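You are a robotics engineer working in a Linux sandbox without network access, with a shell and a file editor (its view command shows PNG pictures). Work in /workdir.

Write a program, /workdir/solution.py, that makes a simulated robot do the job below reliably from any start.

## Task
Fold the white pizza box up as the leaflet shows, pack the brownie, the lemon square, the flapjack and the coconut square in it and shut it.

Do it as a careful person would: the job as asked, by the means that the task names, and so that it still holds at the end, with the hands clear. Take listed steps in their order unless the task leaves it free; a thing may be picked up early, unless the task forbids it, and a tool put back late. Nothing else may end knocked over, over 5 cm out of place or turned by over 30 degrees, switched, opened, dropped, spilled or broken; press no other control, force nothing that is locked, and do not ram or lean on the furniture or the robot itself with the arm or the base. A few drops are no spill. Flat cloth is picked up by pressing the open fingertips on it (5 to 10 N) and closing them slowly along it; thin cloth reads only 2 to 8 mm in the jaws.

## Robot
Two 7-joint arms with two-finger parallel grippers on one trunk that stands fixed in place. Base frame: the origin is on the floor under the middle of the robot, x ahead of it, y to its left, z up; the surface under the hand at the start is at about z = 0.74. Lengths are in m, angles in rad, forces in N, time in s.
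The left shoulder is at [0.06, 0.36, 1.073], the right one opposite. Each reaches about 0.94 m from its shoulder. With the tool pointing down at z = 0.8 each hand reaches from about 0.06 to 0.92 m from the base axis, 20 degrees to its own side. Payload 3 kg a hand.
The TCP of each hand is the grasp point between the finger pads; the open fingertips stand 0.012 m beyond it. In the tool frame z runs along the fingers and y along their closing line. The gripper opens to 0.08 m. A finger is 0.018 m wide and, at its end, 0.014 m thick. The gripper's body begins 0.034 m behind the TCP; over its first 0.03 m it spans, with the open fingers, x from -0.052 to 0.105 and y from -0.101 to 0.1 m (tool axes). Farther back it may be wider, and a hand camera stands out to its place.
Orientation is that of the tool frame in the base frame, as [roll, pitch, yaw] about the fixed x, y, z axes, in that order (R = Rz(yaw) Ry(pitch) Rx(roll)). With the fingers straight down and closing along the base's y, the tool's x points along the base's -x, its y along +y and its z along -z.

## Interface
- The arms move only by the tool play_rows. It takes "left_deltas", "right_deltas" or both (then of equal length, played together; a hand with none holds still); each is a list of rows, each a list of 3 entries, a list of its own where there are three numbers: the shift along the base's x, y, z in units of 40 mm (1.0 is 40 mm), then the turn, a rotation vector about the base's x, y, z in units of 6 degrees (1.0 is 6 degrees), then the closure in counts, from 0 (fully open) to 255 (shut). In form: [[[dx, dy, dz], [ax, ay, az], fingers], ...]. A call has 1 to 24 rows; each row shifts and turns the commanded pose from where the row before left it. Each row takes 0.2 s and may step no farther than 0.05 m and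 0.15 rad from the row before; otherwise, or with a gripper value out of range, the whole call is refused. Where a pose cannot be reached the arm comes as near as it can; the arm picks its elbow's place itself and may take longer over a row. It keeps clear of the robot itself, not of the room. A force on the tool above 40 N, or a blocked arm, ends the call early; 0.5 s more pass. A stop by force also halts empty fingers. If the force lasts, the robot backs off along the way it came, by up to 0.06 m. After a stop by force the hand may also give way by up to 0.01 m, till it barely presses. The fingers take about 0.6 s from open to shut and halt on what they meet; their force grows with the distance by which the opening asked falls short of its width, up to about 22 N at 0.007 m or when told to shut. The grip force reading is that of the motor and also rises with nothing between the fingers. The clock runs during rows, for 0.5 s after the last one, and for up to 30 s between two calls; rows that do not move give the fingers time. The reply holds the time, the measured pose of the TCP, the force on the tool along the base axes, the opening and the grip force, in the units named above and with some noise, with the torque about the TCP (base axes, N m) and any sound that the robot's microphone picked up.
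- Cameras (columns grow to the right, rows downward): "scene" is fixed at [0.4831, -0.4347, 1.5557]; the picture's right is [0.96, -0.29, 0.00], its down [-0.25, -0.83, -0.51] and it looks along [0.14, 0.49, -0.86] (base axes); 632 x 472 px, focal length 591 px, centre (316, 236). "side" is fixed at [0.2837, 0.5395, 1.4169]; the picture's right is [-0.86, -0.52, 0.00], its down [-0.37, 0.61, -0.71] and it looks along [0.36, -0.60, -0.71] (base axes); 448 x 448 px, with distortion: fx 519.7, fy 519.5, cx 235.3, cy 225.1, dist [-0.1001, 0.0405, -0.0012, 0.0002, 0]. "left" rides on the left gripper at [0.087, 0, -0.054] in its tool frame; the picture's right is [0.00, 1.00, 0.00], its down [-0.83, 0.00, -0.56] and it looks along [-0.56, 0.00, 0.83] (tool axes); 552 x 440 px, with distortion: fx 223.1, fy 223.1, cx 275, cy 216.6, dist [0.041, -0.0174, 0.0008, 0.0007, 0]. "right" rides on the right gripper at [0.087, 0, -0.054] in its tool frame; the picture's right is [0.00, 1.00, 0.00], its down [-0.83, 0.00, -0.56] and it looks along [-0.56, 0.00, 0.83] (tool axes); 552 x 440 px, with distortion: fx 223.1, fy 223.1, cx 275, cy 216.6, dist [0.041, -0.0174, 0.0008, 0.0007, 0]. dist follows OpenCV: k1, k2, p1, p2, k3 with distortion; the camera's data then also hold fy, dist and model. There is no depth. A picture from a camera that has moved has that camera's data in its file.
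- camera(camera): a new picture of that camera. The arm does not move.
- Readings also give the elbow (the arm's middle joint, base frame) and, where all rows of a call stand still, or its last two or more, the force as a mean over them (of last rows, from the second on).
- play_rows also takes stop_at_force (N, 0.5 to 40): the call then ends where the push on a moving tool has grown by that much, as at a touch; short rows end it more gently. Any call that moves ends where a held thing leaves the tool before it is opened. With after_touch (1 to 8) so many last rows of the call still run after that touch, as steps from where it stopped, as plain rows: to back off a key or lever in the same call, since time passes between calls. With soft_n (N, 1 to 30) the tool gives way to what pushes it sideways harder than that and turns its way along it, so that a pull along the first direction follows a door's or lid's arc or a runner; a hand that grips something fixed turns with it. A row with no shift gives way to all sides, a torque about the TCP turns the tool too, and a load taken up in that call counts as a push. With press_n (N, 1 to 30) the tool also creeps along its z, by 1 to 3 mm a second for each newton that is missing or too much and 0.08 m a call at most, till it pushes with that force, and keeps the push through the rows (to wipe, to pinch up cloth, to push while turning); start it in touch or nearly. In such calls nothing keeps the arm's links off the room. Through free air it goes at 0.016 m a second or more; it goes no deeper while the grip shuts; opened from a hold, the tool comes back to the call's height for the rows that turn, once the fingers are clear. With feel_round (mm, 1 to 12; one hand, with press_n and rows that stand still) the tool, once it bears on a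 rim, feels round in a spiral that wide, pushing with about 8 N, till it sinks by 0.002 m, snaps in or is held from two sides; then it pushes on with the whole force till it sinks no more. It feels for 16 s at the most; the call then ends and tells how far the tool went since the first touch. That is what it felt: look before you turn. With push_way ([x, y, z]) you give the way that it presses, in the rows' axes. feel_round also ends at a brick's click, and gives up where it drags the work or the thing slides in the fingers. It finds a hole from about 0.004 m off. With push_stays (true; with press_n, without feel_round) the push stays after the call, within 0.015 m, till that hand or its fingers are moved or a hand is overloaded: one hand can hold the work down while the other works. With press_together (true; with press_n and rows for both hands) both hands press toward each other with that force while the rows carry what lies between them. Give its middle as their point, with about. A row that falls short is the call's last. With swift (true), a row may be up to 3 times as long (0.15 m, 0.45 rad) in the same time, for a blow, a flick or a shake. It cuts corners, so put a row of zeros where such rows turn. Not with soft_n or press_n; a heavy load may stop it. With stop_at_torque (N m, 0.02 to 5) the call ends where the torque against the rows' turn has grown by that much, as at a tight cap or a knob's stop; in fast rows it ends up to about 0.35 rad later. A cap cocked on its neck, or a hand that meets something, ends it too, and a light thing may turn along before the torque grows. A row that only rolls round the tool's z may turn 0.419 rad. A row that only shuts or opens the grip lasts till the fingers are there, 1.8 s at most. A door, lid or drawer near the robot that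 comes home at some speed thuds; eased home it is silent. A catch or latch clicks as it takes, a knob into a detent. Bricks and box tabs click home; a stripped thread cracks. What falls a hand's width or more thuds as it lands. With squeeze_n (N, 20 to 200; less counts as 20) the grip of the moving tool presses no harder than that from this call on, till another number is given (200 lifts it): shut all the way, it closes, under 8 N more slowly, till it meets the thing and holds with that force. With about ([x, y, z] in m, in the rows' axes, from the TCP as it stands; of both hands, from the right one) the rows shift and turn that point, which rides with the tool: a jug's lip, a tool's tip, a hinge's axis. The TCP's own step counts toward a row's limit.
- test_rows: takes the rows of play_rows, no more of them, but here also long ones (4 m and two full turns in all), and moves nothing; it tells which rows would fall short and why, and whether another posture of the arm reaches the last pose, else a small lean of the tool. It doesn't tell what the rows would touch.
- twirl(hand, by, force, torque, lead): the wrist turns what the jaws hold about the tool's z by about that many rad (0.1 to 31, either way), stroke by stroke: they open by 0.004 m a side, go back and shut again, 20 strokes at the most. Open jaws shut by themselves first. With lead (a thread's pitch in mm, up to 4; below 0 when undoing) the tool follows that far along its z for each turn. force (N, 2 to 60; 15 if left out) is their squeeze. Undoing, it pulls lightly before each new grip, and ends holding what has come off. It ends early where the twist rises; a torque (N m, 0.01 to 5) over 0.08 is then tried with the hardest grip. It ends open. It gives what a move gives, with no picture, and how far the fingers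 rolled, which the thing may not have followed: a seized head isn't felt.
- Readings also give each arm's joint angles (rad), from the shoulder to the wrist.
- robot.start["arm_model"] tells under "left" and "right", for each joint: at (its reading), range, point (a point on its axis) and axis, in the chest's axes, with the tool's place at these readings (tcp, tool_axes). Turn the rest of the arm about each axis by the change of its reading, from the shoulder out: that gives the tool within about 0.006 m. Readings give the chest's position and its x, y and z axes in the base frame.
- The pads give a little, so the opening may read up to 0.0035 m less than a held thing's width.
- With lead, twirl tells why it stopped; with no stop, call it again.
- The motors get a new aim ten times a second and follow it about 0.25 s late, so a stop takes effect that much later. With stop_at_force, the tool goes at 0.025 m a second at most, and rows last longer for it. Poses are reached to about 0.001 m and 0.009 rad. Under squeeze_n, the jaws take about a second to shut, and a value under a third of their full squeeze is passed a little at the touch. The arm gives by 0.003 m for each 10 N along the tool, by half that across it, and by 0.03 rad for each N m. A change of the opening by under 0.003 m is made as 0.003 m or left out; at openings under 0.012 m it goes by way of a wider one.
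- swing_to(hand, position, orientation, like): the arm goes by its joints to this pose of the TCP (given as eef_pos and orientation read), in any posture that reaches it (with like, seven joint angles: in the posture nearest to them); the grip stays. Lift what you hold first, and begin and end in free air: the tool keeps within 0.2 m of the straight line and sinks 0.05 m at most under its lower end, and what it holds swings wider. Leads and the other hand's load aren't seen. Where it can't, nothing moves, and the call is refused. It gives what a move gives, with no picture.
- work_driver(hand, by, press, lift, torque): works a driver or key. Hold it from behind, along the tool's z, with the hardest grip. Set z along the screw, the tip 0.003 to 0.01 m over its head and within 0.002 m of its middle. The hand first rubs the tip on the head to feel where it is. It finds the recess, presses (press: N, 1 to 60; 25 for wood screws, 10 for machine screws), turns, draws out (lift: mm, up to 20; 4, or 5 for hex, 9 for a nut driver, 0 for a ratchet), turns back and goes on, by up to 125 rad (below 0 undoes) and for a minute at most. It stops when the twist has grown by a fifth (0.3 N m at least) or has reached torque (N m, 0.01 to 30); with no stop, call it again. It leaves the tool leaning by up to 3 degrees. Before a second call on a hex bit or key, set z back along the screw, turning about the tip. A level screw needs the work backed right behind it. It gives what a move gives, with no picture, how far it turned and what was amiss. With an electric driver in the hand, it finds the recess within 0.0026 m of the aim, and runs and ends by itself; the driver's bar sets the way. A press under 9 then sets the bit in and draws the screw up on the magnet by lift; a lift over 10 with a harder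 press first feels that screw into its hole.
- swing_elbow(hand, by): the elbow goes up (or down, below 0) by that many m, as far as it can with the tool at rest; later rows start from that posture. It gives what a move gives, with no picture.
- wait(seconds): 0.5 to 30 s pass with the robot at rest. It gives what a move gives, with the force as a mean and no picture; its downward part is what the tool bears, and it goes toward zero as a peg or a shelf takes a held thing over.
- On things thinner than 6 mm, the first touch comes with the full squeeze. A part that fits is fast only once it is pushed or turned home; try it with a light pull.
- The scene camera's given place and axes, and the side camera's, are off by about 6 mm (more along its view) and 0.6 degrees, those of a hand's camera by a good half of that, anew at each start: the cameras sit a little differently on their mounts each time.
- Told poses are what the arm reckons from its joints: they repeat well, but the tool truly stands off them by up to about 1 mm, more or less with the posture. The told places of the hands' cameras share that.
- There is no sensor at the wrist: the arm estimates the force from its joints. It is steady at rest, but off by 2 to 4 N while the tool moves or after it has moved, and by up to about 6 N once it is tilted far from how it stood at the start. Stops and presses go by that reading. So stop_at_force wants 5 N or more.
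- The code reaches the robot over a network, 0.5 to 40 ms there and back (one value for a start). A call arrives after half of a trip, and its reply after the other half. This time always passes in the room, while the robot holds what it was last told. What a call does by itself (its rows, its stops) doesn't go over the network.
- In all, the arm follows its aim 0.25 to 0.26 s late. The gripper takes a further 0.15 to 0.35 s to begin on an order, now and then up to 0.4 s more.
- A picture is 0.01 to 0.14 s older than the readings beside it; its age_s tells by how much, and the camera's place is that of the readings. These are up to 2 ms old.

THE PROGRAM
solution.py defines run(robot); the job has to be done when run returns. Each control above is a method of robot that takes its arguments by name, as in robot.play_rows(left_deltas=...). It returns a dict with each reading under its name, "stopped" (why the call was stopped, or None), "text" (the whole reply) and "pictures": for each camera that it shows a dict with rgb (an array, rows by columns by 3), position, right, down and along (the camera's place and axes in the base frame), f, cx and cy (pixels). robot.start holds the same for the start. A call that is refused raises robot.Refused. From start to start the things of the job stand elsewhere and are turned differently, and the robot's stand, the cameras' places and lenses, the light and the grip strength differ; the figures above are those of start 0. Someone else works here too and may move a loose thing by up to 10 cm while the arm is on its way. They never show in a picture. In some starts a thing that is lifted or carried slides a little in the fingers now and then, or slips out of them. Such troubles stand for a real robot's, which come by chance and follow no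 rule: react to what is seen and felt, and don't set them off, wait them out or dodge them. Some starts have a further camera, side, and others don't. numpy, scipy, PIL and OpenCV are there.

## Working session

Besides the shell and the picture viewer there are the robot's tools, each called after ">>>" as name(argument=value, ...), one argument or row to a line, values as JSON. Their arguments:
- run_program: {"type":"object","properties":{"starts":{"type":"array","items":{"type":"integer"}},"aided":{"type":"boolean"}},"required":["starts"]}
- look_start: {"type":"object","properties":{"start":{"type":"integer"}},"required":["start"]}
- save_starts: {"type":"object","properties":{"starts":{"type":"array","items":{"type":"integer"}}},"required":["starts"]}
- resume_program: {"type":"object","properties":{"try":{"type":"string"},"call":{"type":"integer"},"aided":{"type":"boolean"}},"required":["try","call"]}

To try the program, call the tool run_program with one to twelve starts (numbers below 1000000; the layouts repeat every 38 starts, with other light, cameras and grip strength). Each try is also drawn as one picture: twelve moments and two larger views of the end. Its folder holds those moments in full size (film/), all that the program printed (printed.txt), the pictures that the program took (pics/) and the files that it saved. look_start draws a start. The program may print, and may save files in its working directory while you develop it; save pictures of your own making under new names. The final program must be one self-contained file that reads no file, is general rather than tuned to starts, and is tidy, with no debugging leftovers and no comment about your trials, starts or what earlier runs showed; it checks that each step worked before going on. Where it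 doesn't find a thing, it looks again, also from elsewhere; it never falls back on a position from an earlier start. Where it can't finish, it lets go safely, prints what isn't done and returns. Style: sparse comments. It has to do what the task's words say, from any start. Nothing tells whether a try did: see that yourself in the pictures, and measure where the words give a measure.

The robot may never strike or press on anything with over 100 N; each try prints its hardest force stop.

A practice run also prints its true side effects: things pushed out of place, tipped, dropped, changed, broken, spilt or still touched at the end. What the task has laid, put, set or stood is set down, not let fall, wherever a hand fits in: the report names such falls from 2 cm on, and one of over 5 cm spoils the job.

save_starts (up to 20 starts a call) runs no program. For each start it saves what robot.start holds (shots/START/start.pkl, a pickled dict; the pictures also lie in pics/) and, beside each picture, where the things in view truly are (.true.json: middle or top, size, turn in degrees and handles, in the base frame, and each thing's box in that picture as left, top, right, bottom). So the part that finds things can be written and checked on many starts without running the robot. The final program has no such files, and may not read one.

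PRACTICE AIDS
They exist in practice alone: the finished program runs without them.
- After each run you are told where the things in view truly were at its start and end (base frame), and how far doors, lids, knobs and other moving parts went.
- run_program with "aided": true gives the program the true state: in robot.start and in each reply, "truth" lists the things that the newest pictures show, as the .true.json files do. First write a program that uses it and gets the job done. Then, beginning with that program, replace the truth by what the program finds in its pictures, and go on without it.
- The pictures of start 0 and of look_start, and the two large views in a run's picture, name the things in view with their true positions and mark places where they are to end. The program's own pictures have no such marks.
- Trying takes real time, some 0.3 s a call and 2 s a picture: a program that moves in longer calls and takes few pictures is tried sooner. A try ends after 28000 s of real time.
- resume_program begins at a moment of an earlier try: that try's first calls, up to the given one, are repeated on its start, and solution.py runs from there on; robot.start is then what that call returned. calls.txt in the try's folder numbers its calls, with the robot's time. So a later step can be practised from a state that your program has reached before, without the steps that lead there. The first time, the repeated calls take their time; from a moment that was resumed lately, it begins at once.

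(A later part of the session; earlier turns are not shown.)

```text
truly, parts that move: white pizza box inner wall turns from 90 (shut) to 0 (open) degrees: 0 at the start, 0 to 135.7 on the way, 101.2 at the end; white pizza box wall top turns from 90 (shut) to 0 (open) degrees: -0 at the start, -0 to 80.3 on the way, 77.8 at the end; white pizza box front wall turns from 90 (shut) to 0 (open) degrees: -0 at the start, -0.1 to 90.6 on the way, 89.5 at the end; white pizza box lid turns from 90 (shut) to 0 (open) degrees: 0 at the start, -23.3 to 91.3 on the way, 91.3 at the end; white pizza box lid flap turns from 90 (shut) to 0 (open) degrees: 0 at the start, -0.1 to 111 on the way, 88.6 at the end; white pizza box right lid wing turns from 90 (shut) to 0 (open) degrees: 0 at the start, -0.1 to 172 on the way, 89.1 at the end; white pizza box left lid wing turns from 90 (shut) to 0 (open) degrees: 0 at the start, -0.1 to 169 on the way, 93.2 at the end; white pizza box back wall turns from 90 (shut) to 0 (open) degrees: -0 at the start, -12.9 to 90.8 on the way, 88.6 at the end

start 221: the program ran to its end; ended at 675 s after 440 calls; force stops 0; side effects: none; picture: runs/092_start221/film.png
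truly, at the start (base frame, m): white pizza box middle [0.619, 0.076, 0.741], turned 158.0 degrees; brownie middle [0.837, 0.134, 0.759], turned -91.0 degrees; white pizza box inside top [0.619, 0.075, 0.743], turned 158.0 degrees; lemon square middle [0.837, 0.052, 0.759], turned -88.0 degrees; flapjack middle [0.837, -0.03, 0.759], turned -93.0 degrees; coconut square middle [0.838, -0.112, 0.759], turned -89.0 degrees; white pizza box lid flap middle [0.499, -0.217, 0.741], turned to 0.0 degrees (shut 90.0, open 0.0); white pizza box lid middle [0.537, -0.124, 0.741], turned to -0.0 degrees (shut 90.0, open 0.0); blue lolly stick middle [0.613, 0.327, 0.797], turned -90.0 degrees; white pizza box left lid wing middle [0.624, -0.163, 0.741], turned to 0.0 degrees (shut 90.0, open 0.0); white pizza box right lid wing middle [0.448, -0.09, 0.741], turned to 0.0 degrees (shut 90.0, open 0.0); white pizza box right front ear middle [0.564, 0.221, 0.741], turned to -0.0 degrees (shut 90.0, open 0.0); white pizza box right side middle [0.522, 0.117, 0.741], turned to -0.0 degrees (shut 90.0, open 0.0); purple lolly stick middle [0.688, 0.327, 0.797], turned -90.0 degrees; white pizza box back wall middle [0.577, -0.026, 0.741], turned to -0.0 degrees (shut 90.0, open 0.0); orange lolly stick middle [0.613, 0.403, 0.797], turned -90.0 degrees
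truly, at the end (base frame, m): white pizza box middle [0.566, 0.006, 0.741], turned 180.0 degrees; brownie middle [0.58, -0.045, 0.754], turned 179.0 degrees; white pizza box inside top [0.566, 0.004, 0.743], turned 180.0 degrees; lemon square middle [0.525, -0.012, 0.754], turned -90.0 degrees; flapjack middle [0.548, 0.046, 0.754], turned 0.0 degrees; coconut square middle [0.607, 0.027, 0.754], turned -90.0 degrees; white pizza box wall top middle [0.567, 0.09, 0.79], turned to 78.8 degrees (shut 90.0, open 0.0); white pizza box right front ear middle [0.514, 0.09, 0.766], turned to 89.6 degrees (shut 90.0, open 0.0); white pizza box lid flap middle [0.567, 0.081, 0.773], turned to 88.4 degrees (shut 90.0, open 0.0); white pizza box inner wall middle [0.567, 0.086, 0.767], turned to 100.2 degrees (shut 90.0, open 0.0); white pizza box front wall middle [0.567, 0.093, 0.766], turned to 89.5 degrees (shut 90.0, open 0.0); white pizza box lid middle [0.566, -0.001, 0.791], turned to 91.2 degrees (shut 90.0, open 0.0); white pizza box right back ear middle [0.511, -0.076, 0.766], turned to 90.8 degrees (shut 90.0, open 0.0); white pizza box right lid wing middle [0.489, 0.003, 0.772], turned to 88.9 degrees (shut 90.0, open 0.0); white pizza box back wall middle [0.566, -0.081, 0.766], turned to 87.8 degrees (shut 90.0, open 0.0); white pizza box right side middle [0.484, 0.007, 0.766], turned to 89.0 degrees (shut 90.0, open 0.0)
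truly, parts that move: white pizza box lid flap turns from 90 (shut) to 0 (open) degrees: 0 at the start, -0.1 to 111.7 on the way, 88.4 at the end; white pizza box lid turns from 90 (shut) to 0 (open) degrees: -0 at the start, -14.5 to 91.2 on the way, 91.2 at the end; white pizza box left lid wing turns from 90 (shut) to 0 (open) degrees: 0 at the start, 0 to 171.9 on the way, 94.4 at the end; white pizza box right lid wing turns from 90 (shut) to 0 (open) degrees: 0 at the start, -0.1 to 172 on the way, 88.9 at the end; white pizza box right front ear turns from 90 (shut) to 0 (open) degrees: -0 at the start, -0 to 161.7 on the way, 89.6 at the end; white pizza box right side turns from 90 (shut) to 0 (open) degrees: -0 at the start, -0.4 to 92 on the way, 89 at the end; white pizza box back wall turns from 90 (shut) to 0 (open) degrees: -0 at the start, -12.8 to 90.6 on the way, 87.8 at the end; white pizza box inner wall turns from 90 (shut) to 0 (open) degrees: -0 at the start, -0 to 133.4 on the way, 100.2 at the end

start 222: the program ran to its end; ended at 625 s after 384 calls; force stops 1, the hardest at 40 N; side effects: none; picture: runs/092_start222/film.png
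truly, at the start (base frame, m): white pizza box middle [0.585, -0.039, 0.742], turned 163.0 degrees; brownie middle [0.789, 0.281, 0.759], turned -90.0 degrees; white pizza box inside top [0.584, -0.04, 0.743], turned 163.0 degrees; lemon square middle [0.791, 0.199, 0.759], turned -86.0 degrees; flapjack middle [0.793, 0.117, 0.759], turned -92.0 degrees; coconut square middle [0.795, 0.035, 0.759], turned -88.0 degrees; blue lolly stick middle [0.563, 0.377, 0.797], turned -90.0 degrees; white pizza box right back ear middle [0.452, -0.113, 0.742], turned to -0.0 degrees (shut 90.0, open 0.0); white pizza box back wall middle [0.553, -0.145, 0.742], turned to -0.1 degrees (shut 90.0, open 0.0); white pizza box right lid wing middle [0.429, -0.221, 0.741], turned to 0.0 degrees (shut 90.0, open 0.0); white pizza box lid middle [0.522, -0.245, 0.741], turned to 0.1 degrees (shut 90.0, open 0.0); orange lolly stick middle [0.563, 0.453, 0.797], turned -90.0 degrees; purple lolly stick middle [0.638, 0.377, 0.797], turned -90.0 degrees; white pizza box right side middle [0.484, -0.008, 0.742], turned to -0.0 degrees (shut 90.0, open 0.0); white pizza box left back ear middle [0.654, -0.175, 0.742], turned to -0.0 degrees (shut 90.0, open 0.0); white pizza box left lid wing middle [0.612, -0.276, 0.741], turned to 0.0 degrees (shut 90.0, open 0.0)
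truly, at the end (base frame, m): white pizza box middle [0.544, 0.003, 0.741], turned 179.0 degrees; brownie middle [0.558, -0.048, 0.754], turned 178.0 degrees; white pizza box inside top [0.544, 0.001, 0.743], turned 179.0 degrees; lemon square middle [0.502, -0.015, 0.754], turned -91.0 degrees; flapjack middle [0.529, 0.045, 0.754], turned 178.0 degrees; coconut square middle [0.589, 0.021, 0.754], turned -91.0 degrees; white pizza box wall top middle [0.545, 0.086, 0.79], turned to 78.3 degrees (shut 90.0, open 0.0); white pizza box right front ear middle [0.493, 0.087, 0.766], turned to 89.6 degrees (shut 90.0, open 0.0); white pizza box lid flap middle [0.545, 0.079, 0.772], turned to 90.4 degrees (shut 90.0, open 0.0); white pizza box inner wall middle [0.545, 0.083, 0.767], turned to 100.7 degrees (shut 90.0, open 0.0); white pizza box front wall middle [0.546, 0.09, 0.766], turned to 89.5 degrees (shut 90.0, open 0.0); white pizza box lid middle [0.544, -0.002, 0.791], turned to 89.6 degrees (shut 90.0, open 0.0); white pizza box right back ear middle [0.487, -0.078, 0.766], turned to 91.6 degrees (shut 90.0, open 0.0); white pizza box right lid wing middle [0.466, 0.003, 0.772], turned to 88.7 degrees (shut 90.0, open 0.0); white pizza box back wall middle [0.542, -0.084, 0.766], turned to 89.6 degrees (shut 90.0, open 0.0); white pizza box right side middle [0.462, 0.005, 0.766], turned to 89.0 degrees (shut 90.0, open 0.0)
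truly, parts that move: white pizza box right back ear turns from 90 (shut) to 0 (open) degrees: -0 at the start, -0 to 166.5 on the way, 91.6 at the end; white pizza box back wall turns from 90 (shut) to 0 (open) degrees: -0.1 at the start, -13 to 90.8 on the way, 89.6 at the end; white pizza box right lid wing turns from 90 (shut) to 0 (open) degrees: 0 at the start, -0.1 to 172 on the way, 88.7 at the end; white pizza box lid turns from 90 (shut) to 0 (open) degrees: 0.1 at the start, -24.1 to 89.6 on the way, 89.6 at the end; white pizza box right side turns from 90 (shut) to 0 (open) degrees: -0 at the start, -0.1 to 92 on the way, 89 at the end; white pizza box left back ear turns from 90 (shut) to 0 (open) degrees: -0 at the start, -0.1 to 163.1 on the way, 89.6 at the end; white pizza box left lid wing turns from 90 (shut) to 0 (open) degrees: 0 at the start, -0.1 to 165.3 on the way, 91.4 at the end; white pizza box lid flap turns from 90 (shut) to 0 (open) degrees: -0 at the start, -0.1 to 111.1 on the way, 90.4 at the end

start 223: the program ran to its end; ended at 674 s after 413 calls; force stops 0; side effects: none; picture: runs/092_start223/film.png
truly, at the start (base frame, m): white pizza box middle [0.603, -0.066, 0.742], turned 175.0 degrees; brownie middle [0.79, 0.135, 0.759], turned -90.0 degrees; white pizza box inside top [0.603, -0.068, 0.743], turned 175.0 degrees; lemon square middle [0.793, 0.053, 0.759], turned -86.0 degrees; flapjack middle [0.795, -0.029, 0.759], turned -91.0 degrees; coconut square middle [0.798, -0.111, 0.759], turned -88.0 degrees; blue lolly stick middle [0.563, 0.327, 0.797], turned -90.0 degrees; purple lolly stick middle [0.638, 0.327, 0.797], turned -90.0 degrees; white pizza box lid middle [0.585, -0.282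, 0.741], turned to 0.1 degrees (shut 90.0, open 0.0); white pizza box back wall middle [0.594, -0.176, 0.742], turned to -0.1 degrees (shut 90.0, open 0.0); orange lolly stick middle [0.563, 0.403, 0.797], turned -90.0 degrees; white pizza box left lid wing middle [0.68, -0.293, 0.741], turned to 0.0 degrees (shut 90.0, open 0.0); white pizza box right lid wing middle [0.489, -0.276, 0.741], turned to 0.0 degrees (shut 90.0, open 0.0); green lolly stick middle [0.713, 0.327, 0.797], turned -90.0 degrees; yellow lolly stick middle [0.638, 0.403, 0.797], turned -90.0 degrees; white pizza box lid flap middle [0.576, -0.382, 0.741], turned to -0.0 degrees (shut 90.0, open 0.0)
truly, at the end (base frame, m): white pizza box middle [0.529, -0.114, 0.741], turned -175.0 degrees; brownie middle [0.549, -0.163, 0.754], turned -174.0 degrees; white pizza box inside top [0.529, -0.115, 0.743], turned -175.0 degrees; lemon square middle [0.491, -0.135, 0.754], turned -85.0 degrees; flapjack middle [0.508, -0.072, 0.754], turned 5.0 degrees; coconut square middle [0.569, -0.09, 0.754], turned -85.0 degrees; white pizza box wall top middle [0.522, -0.03, 0.79], turned to 79.0 degrees (shut 90.0, open 0.0); white pizza box right front ear middle [0.47, -0.035, 0.766], turned to 89.6 degrees (shut 90.0, open 0.0); white pizza box lid flap middle [0.523, -0.039, 0.772], turned to 88.0 degrees (shut 90.0, open 0.0); white pizza box inner wall middle [0.523, -0.034, 0.767], turned to 100.0 degrees (shut 90.0, open 0.0); white pizza box front wall middle [0.522, -0.027, 0.766], turned to 89.5 degrees (shut 90.0, open 0.0); white pizza box lid middle [0.53, -0.121, 0.791], turned to 91.6 degrees (shut 90.0, open 0.0); white pizza box right back ear middle [0.481, -0.2, 0.766], turned to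 91.7 degrees (shut 90.0, open 0.0); white pizza box right lid wing middle [0.453, -0.124, 0.772], turned to 89.4 degrees (shut 90.0, open 0.0); white pizza box back wall middle [0.537, -0.201, 0.766], turned to 87.6 degrees (shut 90.0, open 0.0); white pizza box right side middle [0.448, -0.12, 0.766], turned to 89.0 degrees (shut 90.0, open 0.0)
truly, parts that move: white pizza box lid turns from 90 (shut) to 0 (open) degrees: 0.1 at the start, -14.1 to 91.6 on the way, 91.6 at the end; white pizza box back wall turns from 90 (shut) to 0 (open) degrees: -0.1 at the start, -14.7 to 90.7 on the way, 87.6 at the end; white pizza box left lid wing turns from 90 (shut) to 0 (open) degrees: 0 at the start, 0 to 171.4 on the way, 94.4 at the end; white pizza box right lid wing turns from 90 (shut) to 0 (open) degrees: 0 at the start, -0.1 to 169.7 on the way, 89.4 at the end; white pizza box lid flap turns from 90 (shut) to 0 (open) degrees: -0 at the start, -0.1 to 109.7 on the way, 88 at the end; white pizza box front wall turns from 90 (shut) to 0 (open) degrees: 0 at the start, 0 to 89.8 on the way, 89.5 at the end; white pizza box wall top turns from 90 (shut) to 0 (open) degrees: 0 at the start, 0 to 87.9 on the way, 79 at the end; white pizza box inner wall turns from 90 (shut) to 0 (open) degrees: 0 at the start, 0 to 108.6 on the way, 100 at the end
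```

```bash
cd /workdir && md5sum solution.py final.py && for d in runs/092_*; do echo "$d: [$(cat $d/printed.txt | head -3)]"; done; ls runs/092_start212/pics | grep png | tail -14 | tr '\n' ' '; echo; ls runs/092_start214/pics | grep png | tail -14 | tr '\n' ' '; echo; ls runs/092_start212/film
```

```text
a64d210db3cafafa2647f7ab1e0a64be  solution.py
a64d210db3cafafa2647f7ab1e0a64be  final.py
runs/092_start212: []
runs/092_start213: []
runs/092_start214: []
runs/092_start215: []
runs/092_start216: []
runs/092_start217: []
runs/092_start218: []
runs/092_start219: []
runs/092_start220: []
runs/092_start221: []
runs/092_start222: []
runs/092_start223: []
416_right.png 421_right.png 427_right.png 438_right.png 440_right.png 446_right.png 450_left.png 451_right.png 468_left.png 469_right.png 492_left.png 493_right.png 499_left.png 500_right.png 
386_right.png 389_right.png 392_right.png 401_right.png 403_right.png 409_right.png 415_left.png 416_right.png 432_left.png 433_right.png 456_left.png 457_right.png 462_left.png 463_right.png 
00_0s.png
01_31s.png
02_72s.png
03_104s.png
04_132s.png
05_166s.png
06_225s.png
07_283s.png
08_357s.png
09_446s.png
10_579s.png
11_701s.png
```

View /workdir/runs/092_start212/film.png

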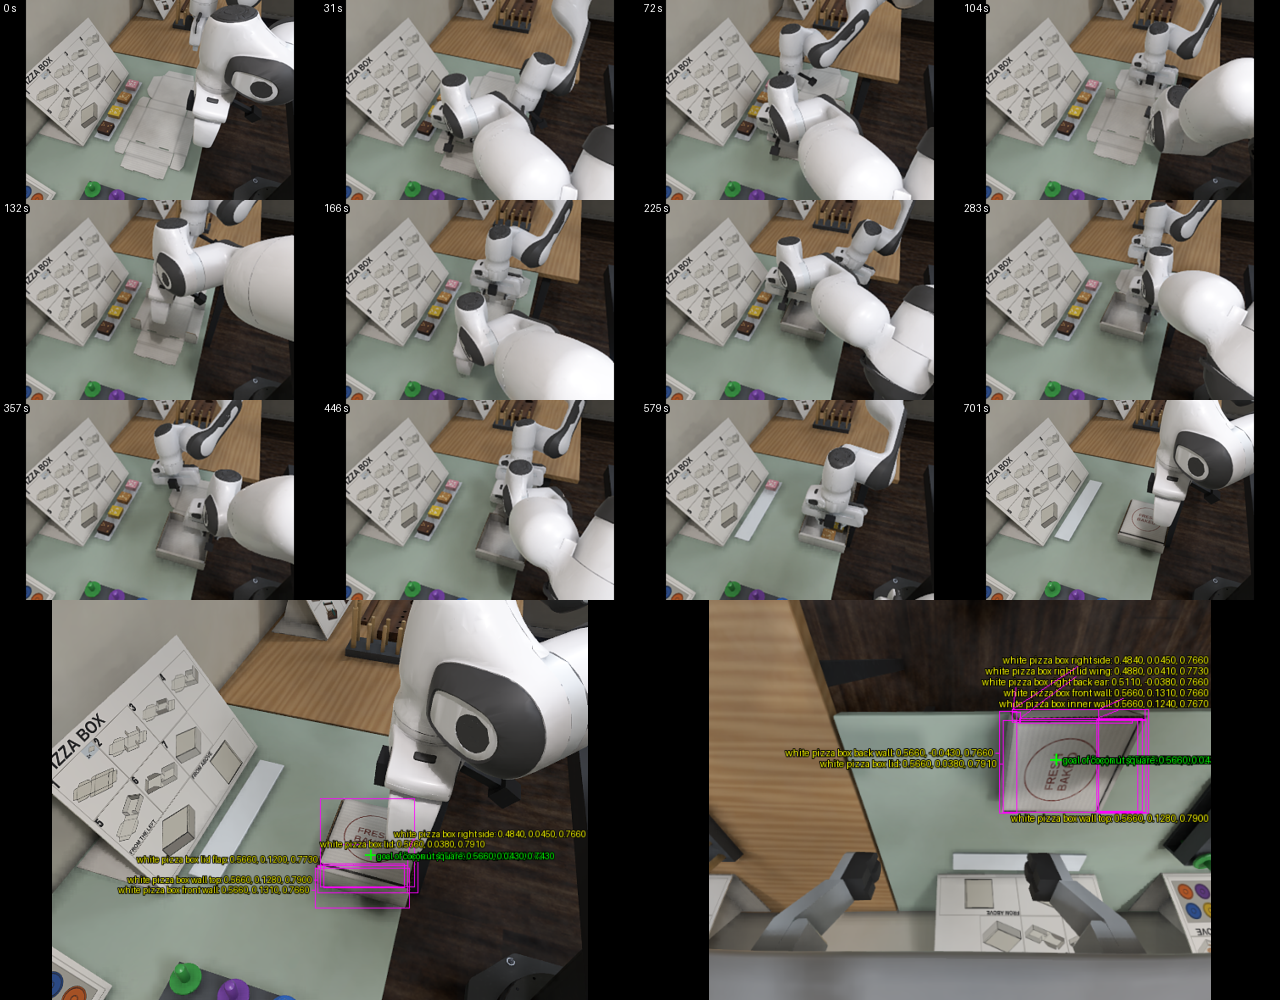

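View /workdir/runs/092_start214/film.png

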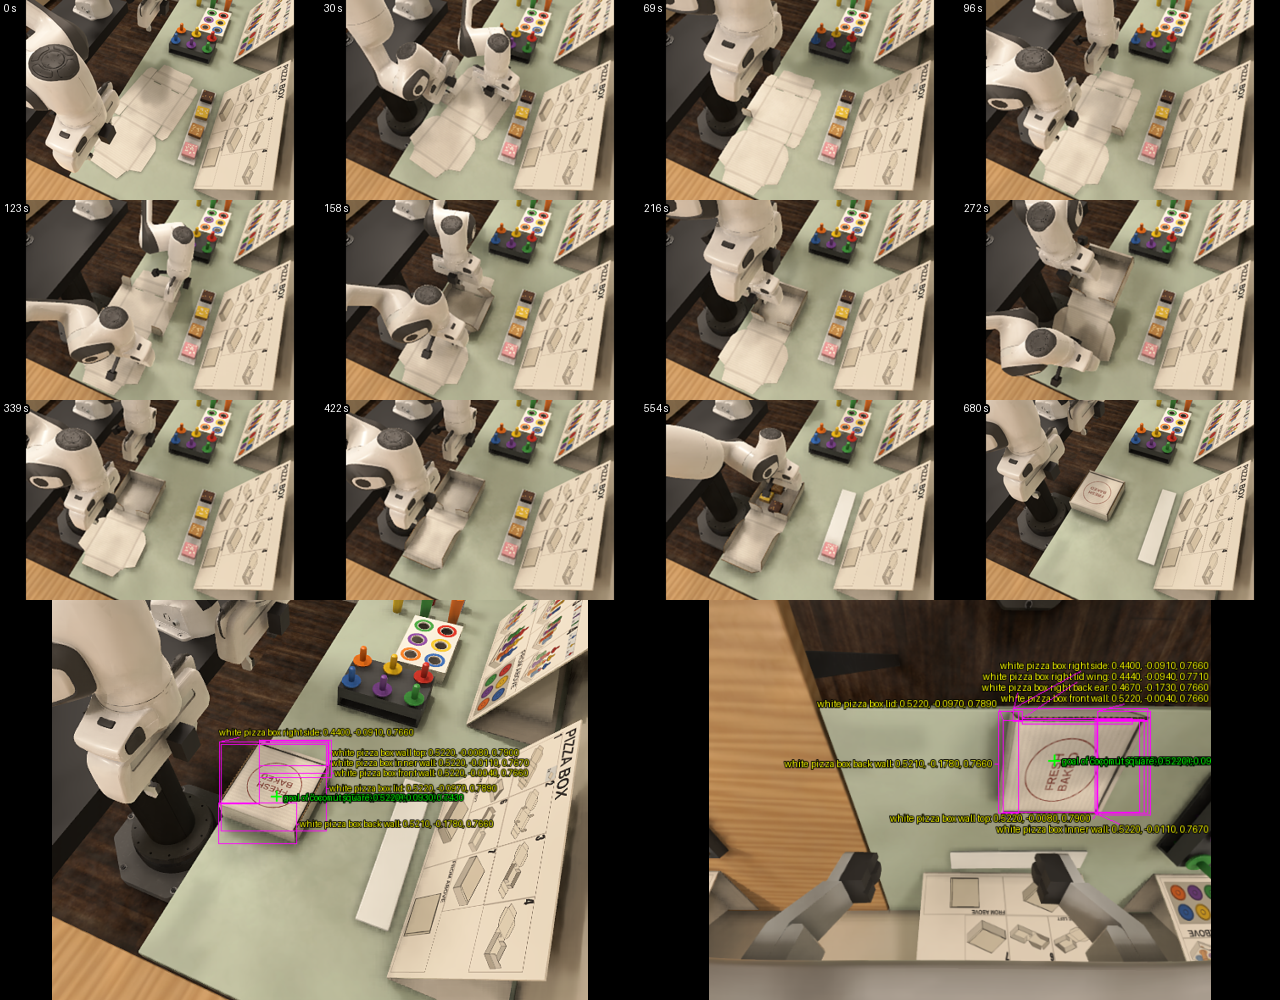

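```bash
cd /workdir && python3 - <<'EOF'
import cv2, numpy as np
rows=[]
for d,names in (('092_start212',['450_left','468_left','499_left']),('092_start214',['415_left','432_left','462_left'])):
    ims=[]
    for n in names:
        im=cv2.imread(f'runs/{d}/pics/{n}.png')
        im=cv2.resize(im,None,fx=0.8,fy=0.8,interpolation=cv2.INTER_AREA)
        cv2.putText(im,d[4:]+' '+n,(5,20),0,0.6,(0,255,255),2)
        ims.append(im)
    rows.append(np.hstack(ims))
cv2.imwrite('/tmp/inside_092.png',np.vstack(rows))
EOF
for s in 212 220 222; do echo "== $s"; grep -n -i -E 'stop|force' runs/092_start$s/calls.txt | head -5; done
```

```text
== 212
== 220
== 222
```

View /tmp/inside_092.png

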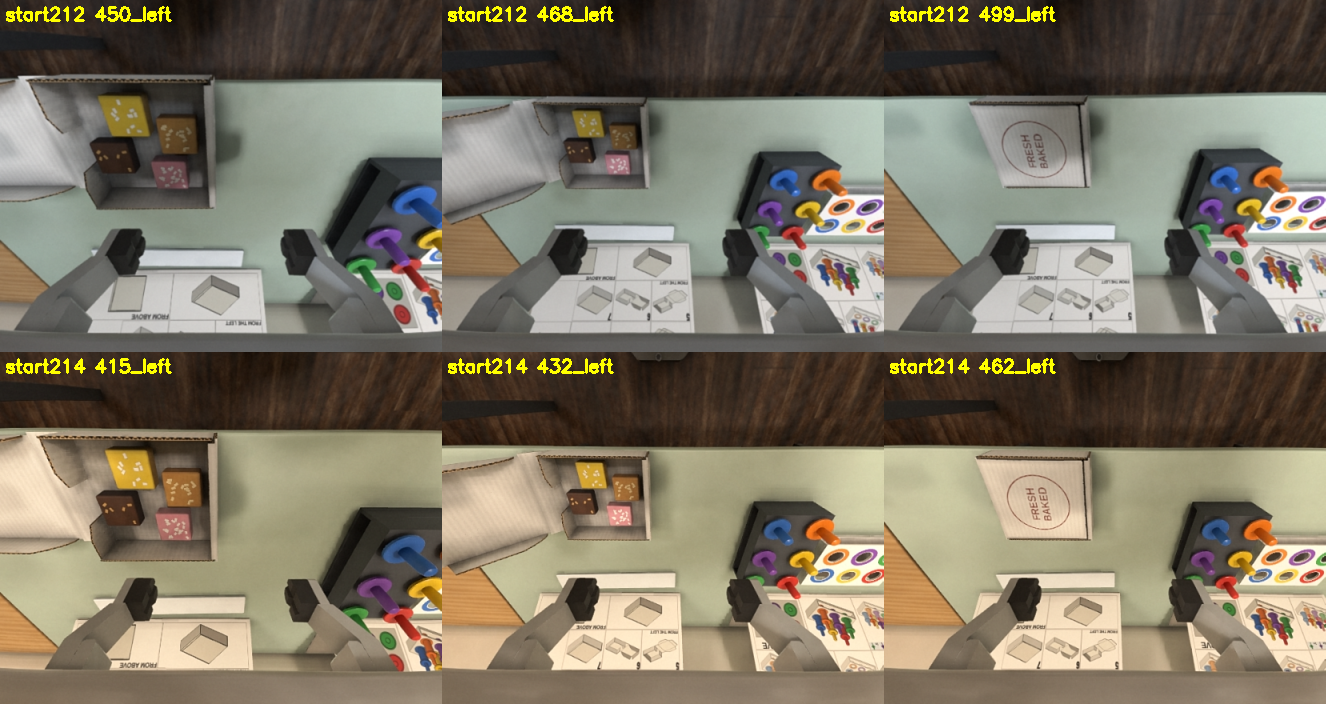

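>>> run_program(
  starts=[224,225,226,227,228,229,230,231,232,233,234,235],
)

```text
start 224: the program ran to its end; ended at 602 s after 373 calls; force stops 0; side effects: none; picture: runs/093_start224/film.png
truly, at the start (base frame, m): white pizza box middle [0.574, 0.095, 0.742], turned 177.0 degrees; brownie middle [0.76, 0.329, 0.759], turned -86.0 degrees; white pizza box inside top [0.574, 0.094, 0.743], turned 177.0 degrees; lemon square middle [0.768, 0.247, 0.759], turned -82.0 degrees; flapjack middle [0.776, 0.166, 0.759], turned -88.0 degrees; coconut square middle [0.784, 0.084, 0.759], turned -84.0 degrees; blue lolly stick middle [0.563, 0.427, 0.797], turned -90.0 degrees; white pizza box right back ear middle [0.463, -0.01, 0.742], turned to -0.0 degrees (shut 90.0, open 0.0); white pizza box right lid wing middle [0.468, -0.119, 0.741], turned to 0.0 degrees (shut 90.0, open 0.0); white pizza box back wall middle [0.568, -0.015, 0.742], turned to -0.1 degrees (shut 90.0, open 0.0); orange lolly stick middle [0.563, 0.503, 0.797], turned -90.0 degrees; white pizza box lid middle [0.563, -0.121, 0.741], turned to 0.1 degrees (shut 90.0, open 0.0); purple lolly stick middle [0.638, 0.427, 0.797], turned -90.0 degrees; white pizza box right side middle [0.468, 0.1, 0.742], turned to -0.0 degrees (shut 90.0, open 0.0); white pizza box lid flap middle [0.559, -0.221, 0.741], turned to -0.0 degrees (shut 90.0, open 0.0); yellow lolly stick middle [0.638, 0.503, 0.797], turned -90.0 degrees
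truly, at the end (base frame, m): white pizza box middle [0.574, 0.048, 0.741], turned 179.0 degrees; brownie middle [0.589, -0.001, 0.754], turned 178.0 degrees; white pizza box inside top [0.574, 0.046, 0.743], turned 179.0 degrees; lemon square middle [0.533, 0.033, 0.754], turned -91.0 degrees; flapjack middle [0.559, 0.093, 0.754], turned 180.0 degrees; coconut square middle [0.617, 0.072, 0.754], turned -91.0 degrees; white pizza box wall top middle [0.575, 0.132, 0.79], turned to 81.3 degrees (shut 90.0, open 0.0); white pizza box right front ear middle [0.523, 0.132, 0.766], turned to 89.6 degrees (shut 90.0, open 0.0); white pizza box lid flap middle [0.575, 0.124, 0.77], turned to 89.8 degrees (shut 90.0, open 0.0); white pizza box inner wall middle [0.575, 0.128, 0.767], turned to 97.8 degrees (shut 90.0, open 0.0); white pizza box front wall middle [0.575, 0.135, 0.766], turned to 89.5 degrees (shut 90.0, open 0.0); white pizza box lid middle [0.574, 0.043, 0.789], turned to 90.3 degrees (shut 90.0, open 0.0); white pizza box right back ear middle [0.518, -0.034, 0.766], turned to 91.1 degrees (shut 90.0, open 0.0); white pizza box back wall middle [0.573, -0.039, 0.766], turned to 89.8 degrees (shut 90.0, open 0.0); white pizza box right lid wing middle [0.497, 0.047, 0.771], turned to 88.8 degrees (shut 90.0, open 0.0); white pizza box right side middle [0.492, 0.049, 0.766], turned to 89.1 degrees (shut 90.0, open 0.0)
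truly, parts that move: white pizza box right back ear turns from 90 (shut) to 0 (open) degrees: -0 at the start, -0 to 165.7 on the way, 91.1 at the end; white pizza box right lid wing turns from 90 (shut) to 0 (open) degrees: 0 at the start, -0.1 to 172 on the way, 88.8 at the end; white pizza box back wall turns from 90 (shut) to 0 (open) degrees: -0.1 at the start, -12.6 to 90.7 on the way, 89.8 at the end; white pizza box lid turns from 90 (shut) to 0 (open) degrees: 0.1 at the start, -24.4 to 90.3 on the way, 90.3 at the end; white pizza box right side turns from 90 (shut) to 0 (open) degrees: -0 at the start, -0.2 to 92 on the way, 89.1 at the end; white pizza box lid flap turns from 90 (shut) to 0 (open) degrees: -0 at the start, -0 to 110.9 on the way, 89.8 at the end; white pizza box inner wall turns from 90 (shut) to 0 (open) degrees: 0 at the start, 0 to 136.2 on the way, 97.8 at the end; white pizza box wall top turns from 90 (shut) to 0 (open) degrees: 0 at the start, 0 to 83.8 on the way, 81.3 at the end

start 225: the program ran to its end; ended at 698 s after 429 calls; force stops 1, the hardest at 40 N; side effects: none; picture: runs/093_start225/film.png
truly, at the start (base frame, m): white pizza box middle [0.567, 0.127, 0.741], turned 169.0 degrees; brownie middle [0.794, 0.248, 0.759], turned -94.0 degrees; white pizza box inside top [0.566, 0.125, 0.743], turned 169.0 degrees; lemon square middle [0.791, 0.166, 0.759], turned -90.0 degrees; flapjack middle [0.788, 0.085, 0.759], turned -96.0 degrees; coconut square middle [0.784, 0.003, 0.759], turned -92.0 degrees; blue lolly stick middle [0.563, 0.427, 0.797], turned -90.0 degrees; purple lolly stick middle [0.638, 0.427, 0.797], turned -90.0 degrees; orange lolly stick middle [0.563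, 0.503, 0.797], turned -90.0 degrees; yellow lolly stick middle [0.638, 0.503, 0.797], turned -90.0 degrees; green lolly stick middle [0.713, 0.427, 0.797], turned -90.0 degrees; stick holder middle [0.638, 0.465, 0.769], turned -90.0 degrees; white pizza box inner wall middle [0.598, 0.289, 0.741], turned to 0.0 degrees (shut 90.0, open 0.0); white pizza box wall top middle [0.593, 0.263, 0.741], turned to -0.0 degrees (shut 90.0, open 0.0); white pizza box right front ear middle [0.484, 0.257, 0.741], turned to -0.0 degrees (shut 90.0, open 0.0); white pizza box front wall middle [0.587, 0.236, 0.741], turned to -0.0 degrees (shut 90.0, open 0.0)
truly, at the end (base frame, m): white pizza box middle [0.512, -0.008, 0.741], turned 180.0 degrees; brownie middle [0.525, -0.058, 0.754], turned 179.0 degrees; white pizza box inside top [0.512, -0.01, 0.743], turned 180.0 degrees; lemon square middle [0.471, -0.026, 0.754], turned -91.0 degrees; flapjack middle [0.494, 0.036, 0.754], turned 179.0 degrees; coconut square middle [0.555, 0.011, 0.754], turned -91.0 degrees; white pizza box wall top middle [0.512, 0.075, 0.79], turned to 77.2 degrees (shut 90.0, open 0.0); white pizza box right front ear middle [0.46, 0.076, 0.766], turned to 89.6 degrees (shut 90.0, open 0.0); white pizza box lid flap middle [0.512, 0.068, 0.771], turned to 89.4 degrees (shut 90.0, open 0.0); white pizza box inner wall middle [0.512, 0.071, 0.767], turned to 101.7 degrees (shut 90.0, open 0.0); white pizza box front wall middle [0.512, 0.079, 0.766], turned to 89.6 degrees (shut 90.0, open 0.0); white pizza box lid middle [0.512, -0.014, 0.79], turned to 90.6 degrees (shut 90.0, open 0.0); white pizza box right back ear middle [0.456, -0.091, 0.766], turned to 90.1 degrees (shut 90.0, open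 0.0); white pizza box right lid wing middle [0.435, -0.01, 0.771], turned to 89.6 degrees (shut 90.0, open 0.0); white pizza box back wall middle [0.511, -0.095, 0.766], turned to 89.1 degrees (shut 90.0, open 0.0); white pizza box right side middle [0.43, -0.008, 0.766], turned to 89.1 degrees (shut 90.0, open 0.0)
truly, parts that move: white pizza box inner wall turns from 90 (shut) to 0 (open) degrees: 0 at the start, 0 to 137.7 on the way, 101.7 at the end; white pizza box wall top turns from 90 (shut) to 0 (open) degrees: -0 at the start, -0 to 80 on the way, 77.2 at the end; white pizza box right front ear turns from 90 (shut) to 0 (open) degrees: -0 at the start, -0 to 162.1 on the way, 89.6 at the end; white pizza box front wall turns from 90 (shut) to 0 (open) degrees: -0 at the start, -0.2 to 90.6 on the way, 89.6 at the end; white pizza box lid turns from 90 (shut) to 0 (open) degrees: 0 at the start, -19 to 90.6 on the way, 90.6 at the end; white pizza box right lid wing turns from 90 (shut) to 0 (open) degrees: 0 at the start, -0.1 to 172 on the way, 89.6 at the end; white pizza box back wall turns from 90 (shut) to 0 (open) degrees: -0 at the start, -13.4 to 90.8 on the way, 89.1 at the end; white pizza box left lid wing turns from 90 (shut) to 0 (open) degrees: 0 at the start, 0 to 171.5 on the way, 94.5 at the end

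start 226: the program ran to its end; ended at 600 s after 373 calls; force stops 0; side effects: none; picture: runs/093_start226/film.png
truly, at the start (base frame, m): white pizza box middle [0.598, -0.018, 0.742], turned -178.0 degrees; brownie middle [0.77, 0.124, 0.759], turned -93.0 degrees; white pizza box inside top [0.598, -0.02, 0.743], turned -178.0 degrees; lemon square middle [0.768, 0.042, 0.759], turned -90.0 degrees; flapjack middle [0.765, -0.04, 0.759], turned -95.0 degrees; coconut square middle [0.763, -0.122, 0.759], turned -91.0 degrees; blue lolly stick middle [0.563, 0.327, 0.797], turned -90.0 degrees; purple lolly stick middle [0.638, 0.327, 0.797], turned -90.0 degrees; orange lolly stick middle [0.563, 0.403, 0.797], turned -90.0 degrees; yellow lolly stick middle [0.638, 0.403, 0.797], turned -90.0 degrees; white pizza box lid middle [0.605, -0.234, 0.741], turned to 0.1 degrees (shut 90.0, open 0.0); green lolly stick middle [0.713, 0.327, 0.797], turned -90.0 degrees; white pizza box left lid wing middle [0.7, -0.234, 0.741], turned to 0.0 degrees (shut 90.0, open 0.0); white pizza box back wall middle [0.601, -0.129, 0.742], turned to -0.1 degrees (shut 90.0, open 0.0); white pizza box left back ear middle [0.707, -0.125, 0.742], turned to -0.0 degrees (shut 90.0, open 0.0); stick holder middle [0.638, 0.365, 0.769], turned -90.0 degrees
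truly, at the end (base frame, m): white pizza box middle [0.574, -0.014, 0.741], turned -176.0 degrees; brownie middle [0.591, -0.06, 0.754], turned -176.0 degrees; white pizza box inside top [0.574, -0.015, 0.743], turned -176.0 degrees; lemon square middle [0.533, -0.034, 0.754], turned -86.0 degrees; flapjack middle [0.554, 0.026, 0.754], turned 4.0 degrees; coconut square middle [0.614, 0.015, 0.754], turned -86.0 degrees; white pizza box wall top middle [0.569, 0.07, 0.79], turned to 77.7 degrees (shut 90.0, open 0.0); white pizza box right front ear middle [0.516, 0.066, 0.766], turned to 89.6 degrees (shut 90.0, open 0.0); white pizza box lid flap middle [0.569, 0.062, 0.77], turned to 89.6 degrees (shut 90.0, open 0.0); white pizza box inner wall middle [0.569, 0.066, 0.767], turned to 101.2 degrees (shut 90.0, open 0.0); white pizza box front wall middle [0.569, 0.073, 0.766], turned to 89.5 degrees (shut 90.0, open 0.0); white pizza box lid middle [0.575, -0.019, 0.79], turned to 90.5 degrees (shut 90.0, open 0.0); white pizza box right back ear middle [0.525, -0.099, 0.766], turned to 93.2 degrees (shut 90.0, open 0.0); white pizza box back wall middle [0.58, -0.1, 0.766], turned to 89.4 degrees (shut 90.0, open 0.0); white pizza box right lid wing middle [0.497, -0.021, 0.771], turned to 89.6 degrees (shut 90.0, open 0.0); white pizza box right side middle [0.493, -0.019, 0.766], turned to 89.1 degrees (shut 90.0, open 0.0)
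truly, parts that move: white pizza box lid turns from 90 (shut) to 0 (open) degrees: 0.1 at the start, -20.9 to 90.5 on the way, 90.5 at the end; white pizza box left lid wing turns from 90 (shut) to 0 (open) degrees: 0 at the start, -0.2 to 170.4 on the way, 93.9 at the end; white pizza box back wall turns from 90 (shut) to 0 (open) degrees: -0.1 at the start, -13.6 to 90.7 on the way, 89.4 at the end; white pizza box left back ear turns from 90 (shut) to 0 (open) degrees: -0 at the start, -0.1 to 164 on the way, 90.3 at the end; white pizza box lid flap turns from 90 (shut) to 0 (open) degrees: -0 at the start, -0.1 to 112.9 on the way, 89.6 at the end; white pizza box right lid wing turns from 90 (shut) to 0 (open) degrees: 0 at the start, -0.1 to 172 on the way, 89.6 at the end; white pizza box front wall turns from 90 (shut) to 0 (open) degrees: 0 at the start, -0.1 to 90.6 on the way, 89.5 at the end; white pizza box wall top turns from 90 (shut) to 0 (open) degrees: 0 at the start, 0 to 80.3 on the way, 77.7 at the end

start 227: the program ran to its end; ended at 642 s after 394 calls; force stops 0; side effects: none; picture: runs/093_start227/film.png
truly, at the start (base frame, m): white pizza box middle [0.556, 0.006, 0.741], turned -172.0 degrees; brownie middle [0.793, 0.12, 0.759], turned -93.0 degrees; white pizza box inside top [0.556, 0.005, 0.743], turned -172.0 degrees; lemon square middle [0.79, 0.038, 0.759], turned -90.0 degrees; flapjack middle [0.788, -0.044, 0.759], turned -95.0 degrees; coconut square middle [0.785, -0.126, 0.759], turned -91.0 degrees; white pizza box right lid wing middle [0.492, -0.224, 0.741], turned to 0.0 degrees (shut 90.0, open 0.0); blue lolly stick middle [0.563, 0.327, 0.797], turned -90.0 degrees; purple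 lolly stick middle [0.638, 0.327, 0.797], turned -90.0 degrees; white pizza box lid middle [0.586, -0.208, 0.741], turned to 0.0 degrees (shut 90.0, open 0.0); white pizza box right back ear middle [0.467, -0.117, 0.741], turned to 0.0 degrees (shut 90.0, open 0.0); orange lolly stick middle [0.563, 0.403, 0.797], turned -90.0 degrees; white pizza box lid flap middle [0.6, -0.308, 0.741], turned to 0.0 degrees (shut 90.0, open 0.0); green lolly stick middle [0.713, 0.327, 0.797], turned -90.0 degrees; yellow lolly stick middle [0.638, 0.403, 0.797], turned -90.0 degrees; white pizza box back wall middle [0.572, -0.103, 0.741], turned to -0.0 degrees (shut 90.0, open 0.0)
truly, at the end (base frame, m): white pizza box middle [0.521, -0.058, 0.741], turned -174.0 degrees; brownie middle [0.54, -0.106, 0.754], turned -174.0 degrees; white pizza box inside top [0.521, -0.06, 0.743], turned -174.0 degrees; lemon square middle [0.478, -0.081, 0.754], turned -84.0 degrees; flapjack middle [0.499, -0.018, 0.754], turned 6.0 degrees; coconut square middle [0.561, -0.032, 0.754], turned -84.0 degrees; white pizza box wall top middle [0.512, 0.025, 0.79], turned to 78.2 degrees (shut 90.0, open 0.0); white pizza box right front ear middle [0.459, 0.019, 0.766], turned to 89.6 degrees (shut 90.0, open 0.0); white pizza box lid flap middle [0.513, 0.017, 0.77], turned to 89.7 degrees (shut 90.0, open 0.0); white pizza box inner wall middle [0.512, 0.021, 0.767], turned to 100.8 degrees (shut 90.0, open 0.0); white pizza box front wall middle [0.511, 0.028, 0.766], turned to 89.5 degrees (shut 90.0, open 0.0); white pizza box lid middle [0.521, -0.064, 0.79], turned to 90.4 degrees (shut 90.0, open 0.0); white pizza box right back ear middle [0.475, -0.146, 0.766], turned to 91.4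 degrees (shut 90.0, open 0.0); white pizza box back wall middle [0.53, -0.145, 0.766], turned to 89.5 degrees (shut 90.0, open 0.0); white pizza box right lid wing middle [0.444, -0.069, 0.771], turned to 89.8 degrees (shut 90.0, open 0.0); white pizza box right side middle [0.439, -0.067, 0.766], turned to 89.1 degrees (shut 90.0, open 0.0)
truly, parts that move: white pizza box right lid wing turns from 90 (shut) to 0 (open) degrees: 0 at the start, -0.1 to 171.9 on the way, 89.8 at the end; white pizza box lid turns from 90 (shut) to 0 (open) degrees: 0 at the start, -11.5 to 90.4 on the way, 90.4 at the end; white pizza box right back ear turns from 90 (shut) to 0 (open) degrees: 0 at the start, 0 to 166.1 on the way, 91.4 at the end; white pizza box lid flap turns from 90 (shut) to 0 (open) degrees: 0 at the start, -0.1 to 107.8 on the way, 89.7 at the end; white pizza box back wall turns from 90 (shut) to 0 (open) degrees: -0 at the start, -13.8 to 90.6 on the way, 89.5 at the end; white pizza box left lid wing turns from 90 (shut) to 0 (open) degrees: 0 at the start, 0 to 167.8 on the way, 92.5 at the end; white pizza box front wall turns from 90 (shut) to 0 (open) degrees: -0 at the start, -0.1 to 90.7 on the way, 89.5 at the end; white pizza box wall top turns from 90 (shut) to 0 (open) degrees: -0 at the start, -0 to 80.4 on the way, 78.2 at the end

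start 228: the program ran to its end; ended at 653 s after 393 calls; force stops 0; side effects: none; picture: runs/093_start228/film.png
truly, at the start (base frame, m): white pizza box middle [0.602, 0.075, 0.741], turned 169.0 degrees; brownie middle [0.801, 0.123, 0.759], turned -92.0 degrees; white pizza box inside top [0.602, 0.073, 0.743], turned 169.0 degrees; lemon square middle [0.801, 0.041, 0.759], turned -88.0 degrees; flapjack middle [0.801, -0.041, 0.759], turned -93.0 degrees; coconut square middle [0.801, -0.123, 0.759], turned -89.0 degrees; purple lolly stick middle [0.638, 0.327, 0.797], turned -90.0 degrees; blue lolly stick middle [0.563, 0.327, 0.797], turned -90.0 degrees; green lolly stick middle [0.713, 0.327, 0.797], turned -90.0 degrees; yellow lolly stick middle [0.638, 0.403, 0.797], turned -90.0 degrees; orange lolly stick middle [0.563, 0.403, 0.797], turned -90.0 degrees; stick holder middle [0.638, 0.365, 0.769], turned -90.0 degrees; white pizza box inner wall middle [0.633, 0.237, 0.741], turned to 0.0 degrees (shut 90.0, open 0.0); red lolly stick middle [0.713, 0.403, 0.797], turned -90.0 degrees; white pizza box wall top middle [0.628, 0.211, 0.741], turned to -0.0 degrees (shut 90.0, open 0.0); white pizza box front wall middle [0.623, 0.184, 0.741], turned to -0.0 degrees (shut 90.0, open 0.0)
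truly, at the end (base frame, m): white pizza box middle [0.547, -0.011, 0.741], turned 179.0 degrees; brownie middle [0.561, -0.059, 0.754], turned 179.0 degrees; white pizza box inside top [0.546, -0.013, 0.743], turned 179.0 degrees; lemon square middle [0.506, -0.028, 0.754], turned -91.0 degrees; flapjack middle [0.531, 0.032, 0.754], turned -1.0 degrees; coconut square middle [0.59, 0.013, 0.754], turned -91.0 degrees; white pizza box wall top middle [0.548, 0.072, 0.79], turned to 79.1 degrees (shut 90.0, open 0.0); white pizza box right front ear middle [0.495, 0.073, 0.766], turned to 89.6 degrees (shut 90.0, open 0.0); white pizza box lid flap middle [0.548, 0.065, 0.772], turned to 89.9 degrees (shut 90.0, open 0.0); white pizza box inner wall middle [0.548, 0.068, 0.767], turned to 99.9 degrees (shut 90.0, open 0.0); white pizza box front wall middle [0.548, 0.075, 0.766], turned to 89.5 degrees (shut 90.0, open 0.0); white pizza box lid middle [0.546, -0.017, 0.79], turned to 90.1 degrees (shut 90.0, open 0.0); white pizza box right back ear middle [0.49, -0.094, 0.766], turned to 90.5 degrees (shut 90.0, open 0.0); white pizza box back wall middle [0.545, -0.098, 0.766], turned to 89.3 degrees (shut 90.0, open 0.0); white pizza box right lid wing middle [0.469, -0.013, 0.772], turned to 89.4 degrees (shut 90.0, open 0.0); white pizza box right side middle [0.465, -0.01, 0.766], turned to 89.0 degrees (shut 90.0, open 0.0)
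truly, parts that move: white pizza box inner wall turns from 90 (shut) to 0 (open) degrees: 0 at the start, 0 to 138.8 on the way, 99.9 at the end; white pizza box wall top turns from 90 (shut) to 0 (open) degrees: -0 at the start, -0 to 81.5 on the way, 79.1 at the end; white pizza box front wall turns from 90 (shut) to 0 (open) degrees: -0 at the start, -0.2 to 90.6 on the way, 89.5 at the end; white pizza box lid flap turns from 90 (shut) to 0 (open) degrees: 0 at the start, -0.1 to 110.6 on the way, 89.9 at the end; white pizza box lid turns from 90 (shut) to 0 (open) degrees: 0 at the start, -20.1 to 90.1 on the way, 90.1 at the end; white pizza box right lid wing turns from 90 (shut) to 0 (open) degrees: 0 at the start, -0.1 to 171.4 on the way, 89.4 at the end; white pizza box left lid wing turns from 90 (shut) to 0 (open) degrees: 0 at the start, -0.1 to 170.9 on the way, 94.4 at the end; white pizza box back wall turns from 90 (shut) to 0 (open) degrees: -0 at the start, -15 to 90.7 on the way, 89.3 at the end

start 229: the program ran to its end; ended at 718 s after 460 calls; force stops 0; side effects: none; picture: runs/093_start229/film.png
truly, at the start (base frame, m): white pizza box middle [0.644, 0.006, 0.741], turned -174.0 degrees; brownie middle [0.836, 0.047, 0.759], turned -92.0 degrees; white pizza box inside top [0.644, 0.004, 0.743], turned -174.0 degrees; lemon square middle [0.836, -0.035, 0.759], turned -88.0 degrees; flapjack middle [0.836, -0.117, 0.759], turned -93.0 degrees; coconut square middle [0.836, -0.199, 0.759], turned -90.0 degrees; blue lolly stick middle [0.613, 0.227, 0.797], turned -90.0 degrees; white pizza box right lid wing middle [0.571, -0.222, 0.741], turned to 0.0 degrees (shut 90.0, open 0.0); purple lolly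 stick middle [0.688, 0.227, 0.797], turned -90.0 degrees; orange lolly stick middle [0.613, 0.303, 0.797], turned -90.0 degrees; yellow lolly stick middle [0.688, 0.303, 0.797], turned -90.0 degrees; white pizza box right back ear middle [0.55, -0.114, 0.741], turned to 0.0 degrees (shut 90.0, open 0.0); green lolly stick middle [0.763, 0.227, 0.797], turned -90.0 degrees; stick holder middle [0.688, 0.265, 0.769], turned -90.0 degrees; red lolly stick middle [0.763, 0.303, 0.797], turned -90.0 degrees; white pizza box lid middle [0.666, -0.209, 0.741], turned to 0.0 degrees (shut 90.0, open 0.0)
truly, at the end (base frame, m): white pizza box middle [0.564, -0.09, 0.741], turned 179.0 degrees; brownie middle [0.576, -0.137, 0.754], turned 179.0 degrees; white pizza box inside top [0.564, -0.091, 0.743], turned 179.0 degrees; lemon square middle [0.523, -0.105, 0.754], turned -91.0 degrees; flapjack middle [0.547, -0.047, 0.754], turned -1.0 degrees; coconut square middle [0.605, -0.064, 0.754], turned -90.0 degrees; white pizza box wall top middle [0.565, -0.006, 0.79], turned to 78.1 degrees (shut 90.0, open 0.0); white pizza box right front ear middle [0.512, -0.006, 0.766], turned to 89.6 degrees (shut 90.0, open 0.0); white pizza box lid flap middle [0.565, -0.013, 0.773], turned to 90.8 degrees (shut 90.0, open 0.0); white pizza box inner wall middle [0.565, -0.01, 0.767], turned to 100.9 degrees (shut 90.0, open 0.0); white pizza box front wall middle [0.565, -0.003, 0.766], turned to 89.5 degrees (shut 90.0, open 0.0); white pizza box lid middle [0.564, -0.095, 0.791], turned to 89.2 degrees (shut 90.0, open 0.0); white pizza box right back ear middle [0.508, -0.172, 0.766], turned to 90.7 degrees (shut 90.0, open 0.0); white pizza box right lid wing middle [0.487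, -0.091, 0.772], turned to 89.3 degrees (shut 90.0, open 0.0); white pizza box back wall middle [0.563, -0.176, 0.766], turned to 89.8 degrees (shut 90.0, open 0.0); white pizza box right side middle [0.482, -0.089, 0.766], turned to 89.0 degrees (shut 90.0, open 0.0)
truly, parts that move: white pizza box right lid wing turns from 90 (shut) to 0 (open) degrees: 0 at the start, -0.1 to 169.1 on the way, 89.3 at the end; white pizza box right back ear turns from 90 (shut) to 0 (open) degrees: 0 at the start, 0 to 167.4 on the way, 90.7 at the end; white pizza box lid turns from 90 (shut) to 0 (open) degrees: 0 at the start, -17.9 to 89.2 on the way, 89.2 at the end; white pizza box lid flap turns from 90 (shut) to 0 (open) degrees: 0 at the start, -0.1 to 111.1 on the way, 90.8 at the end; white pizza box front wall turns from 90 (shut) to 0 (open) degrees: -0 at the start, -0.1 to 90.7 on the way, 89.5 at the end; white pizza box wall top turns from 90 (shut) to 0 (open) degrees: -0 at the start, -0 to 81.1 on the way, 78.1 at the end; white pizza box inner wall turns from 90 (shut) to 0 (open) degrees: 0 at the start, 0 to 137.6 on the way, 100.9 at the end; white pizza box left lid wing turns from 90 (shut) to 0 (open) degrees: 0 at the start, -0.1 to 167.8 on the way, 92.3 at the end

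start 230: the program ran to its end; ended at 690 s after 511 calls; force stops 0; side effects: none; picture: runs/093_start230/film.png
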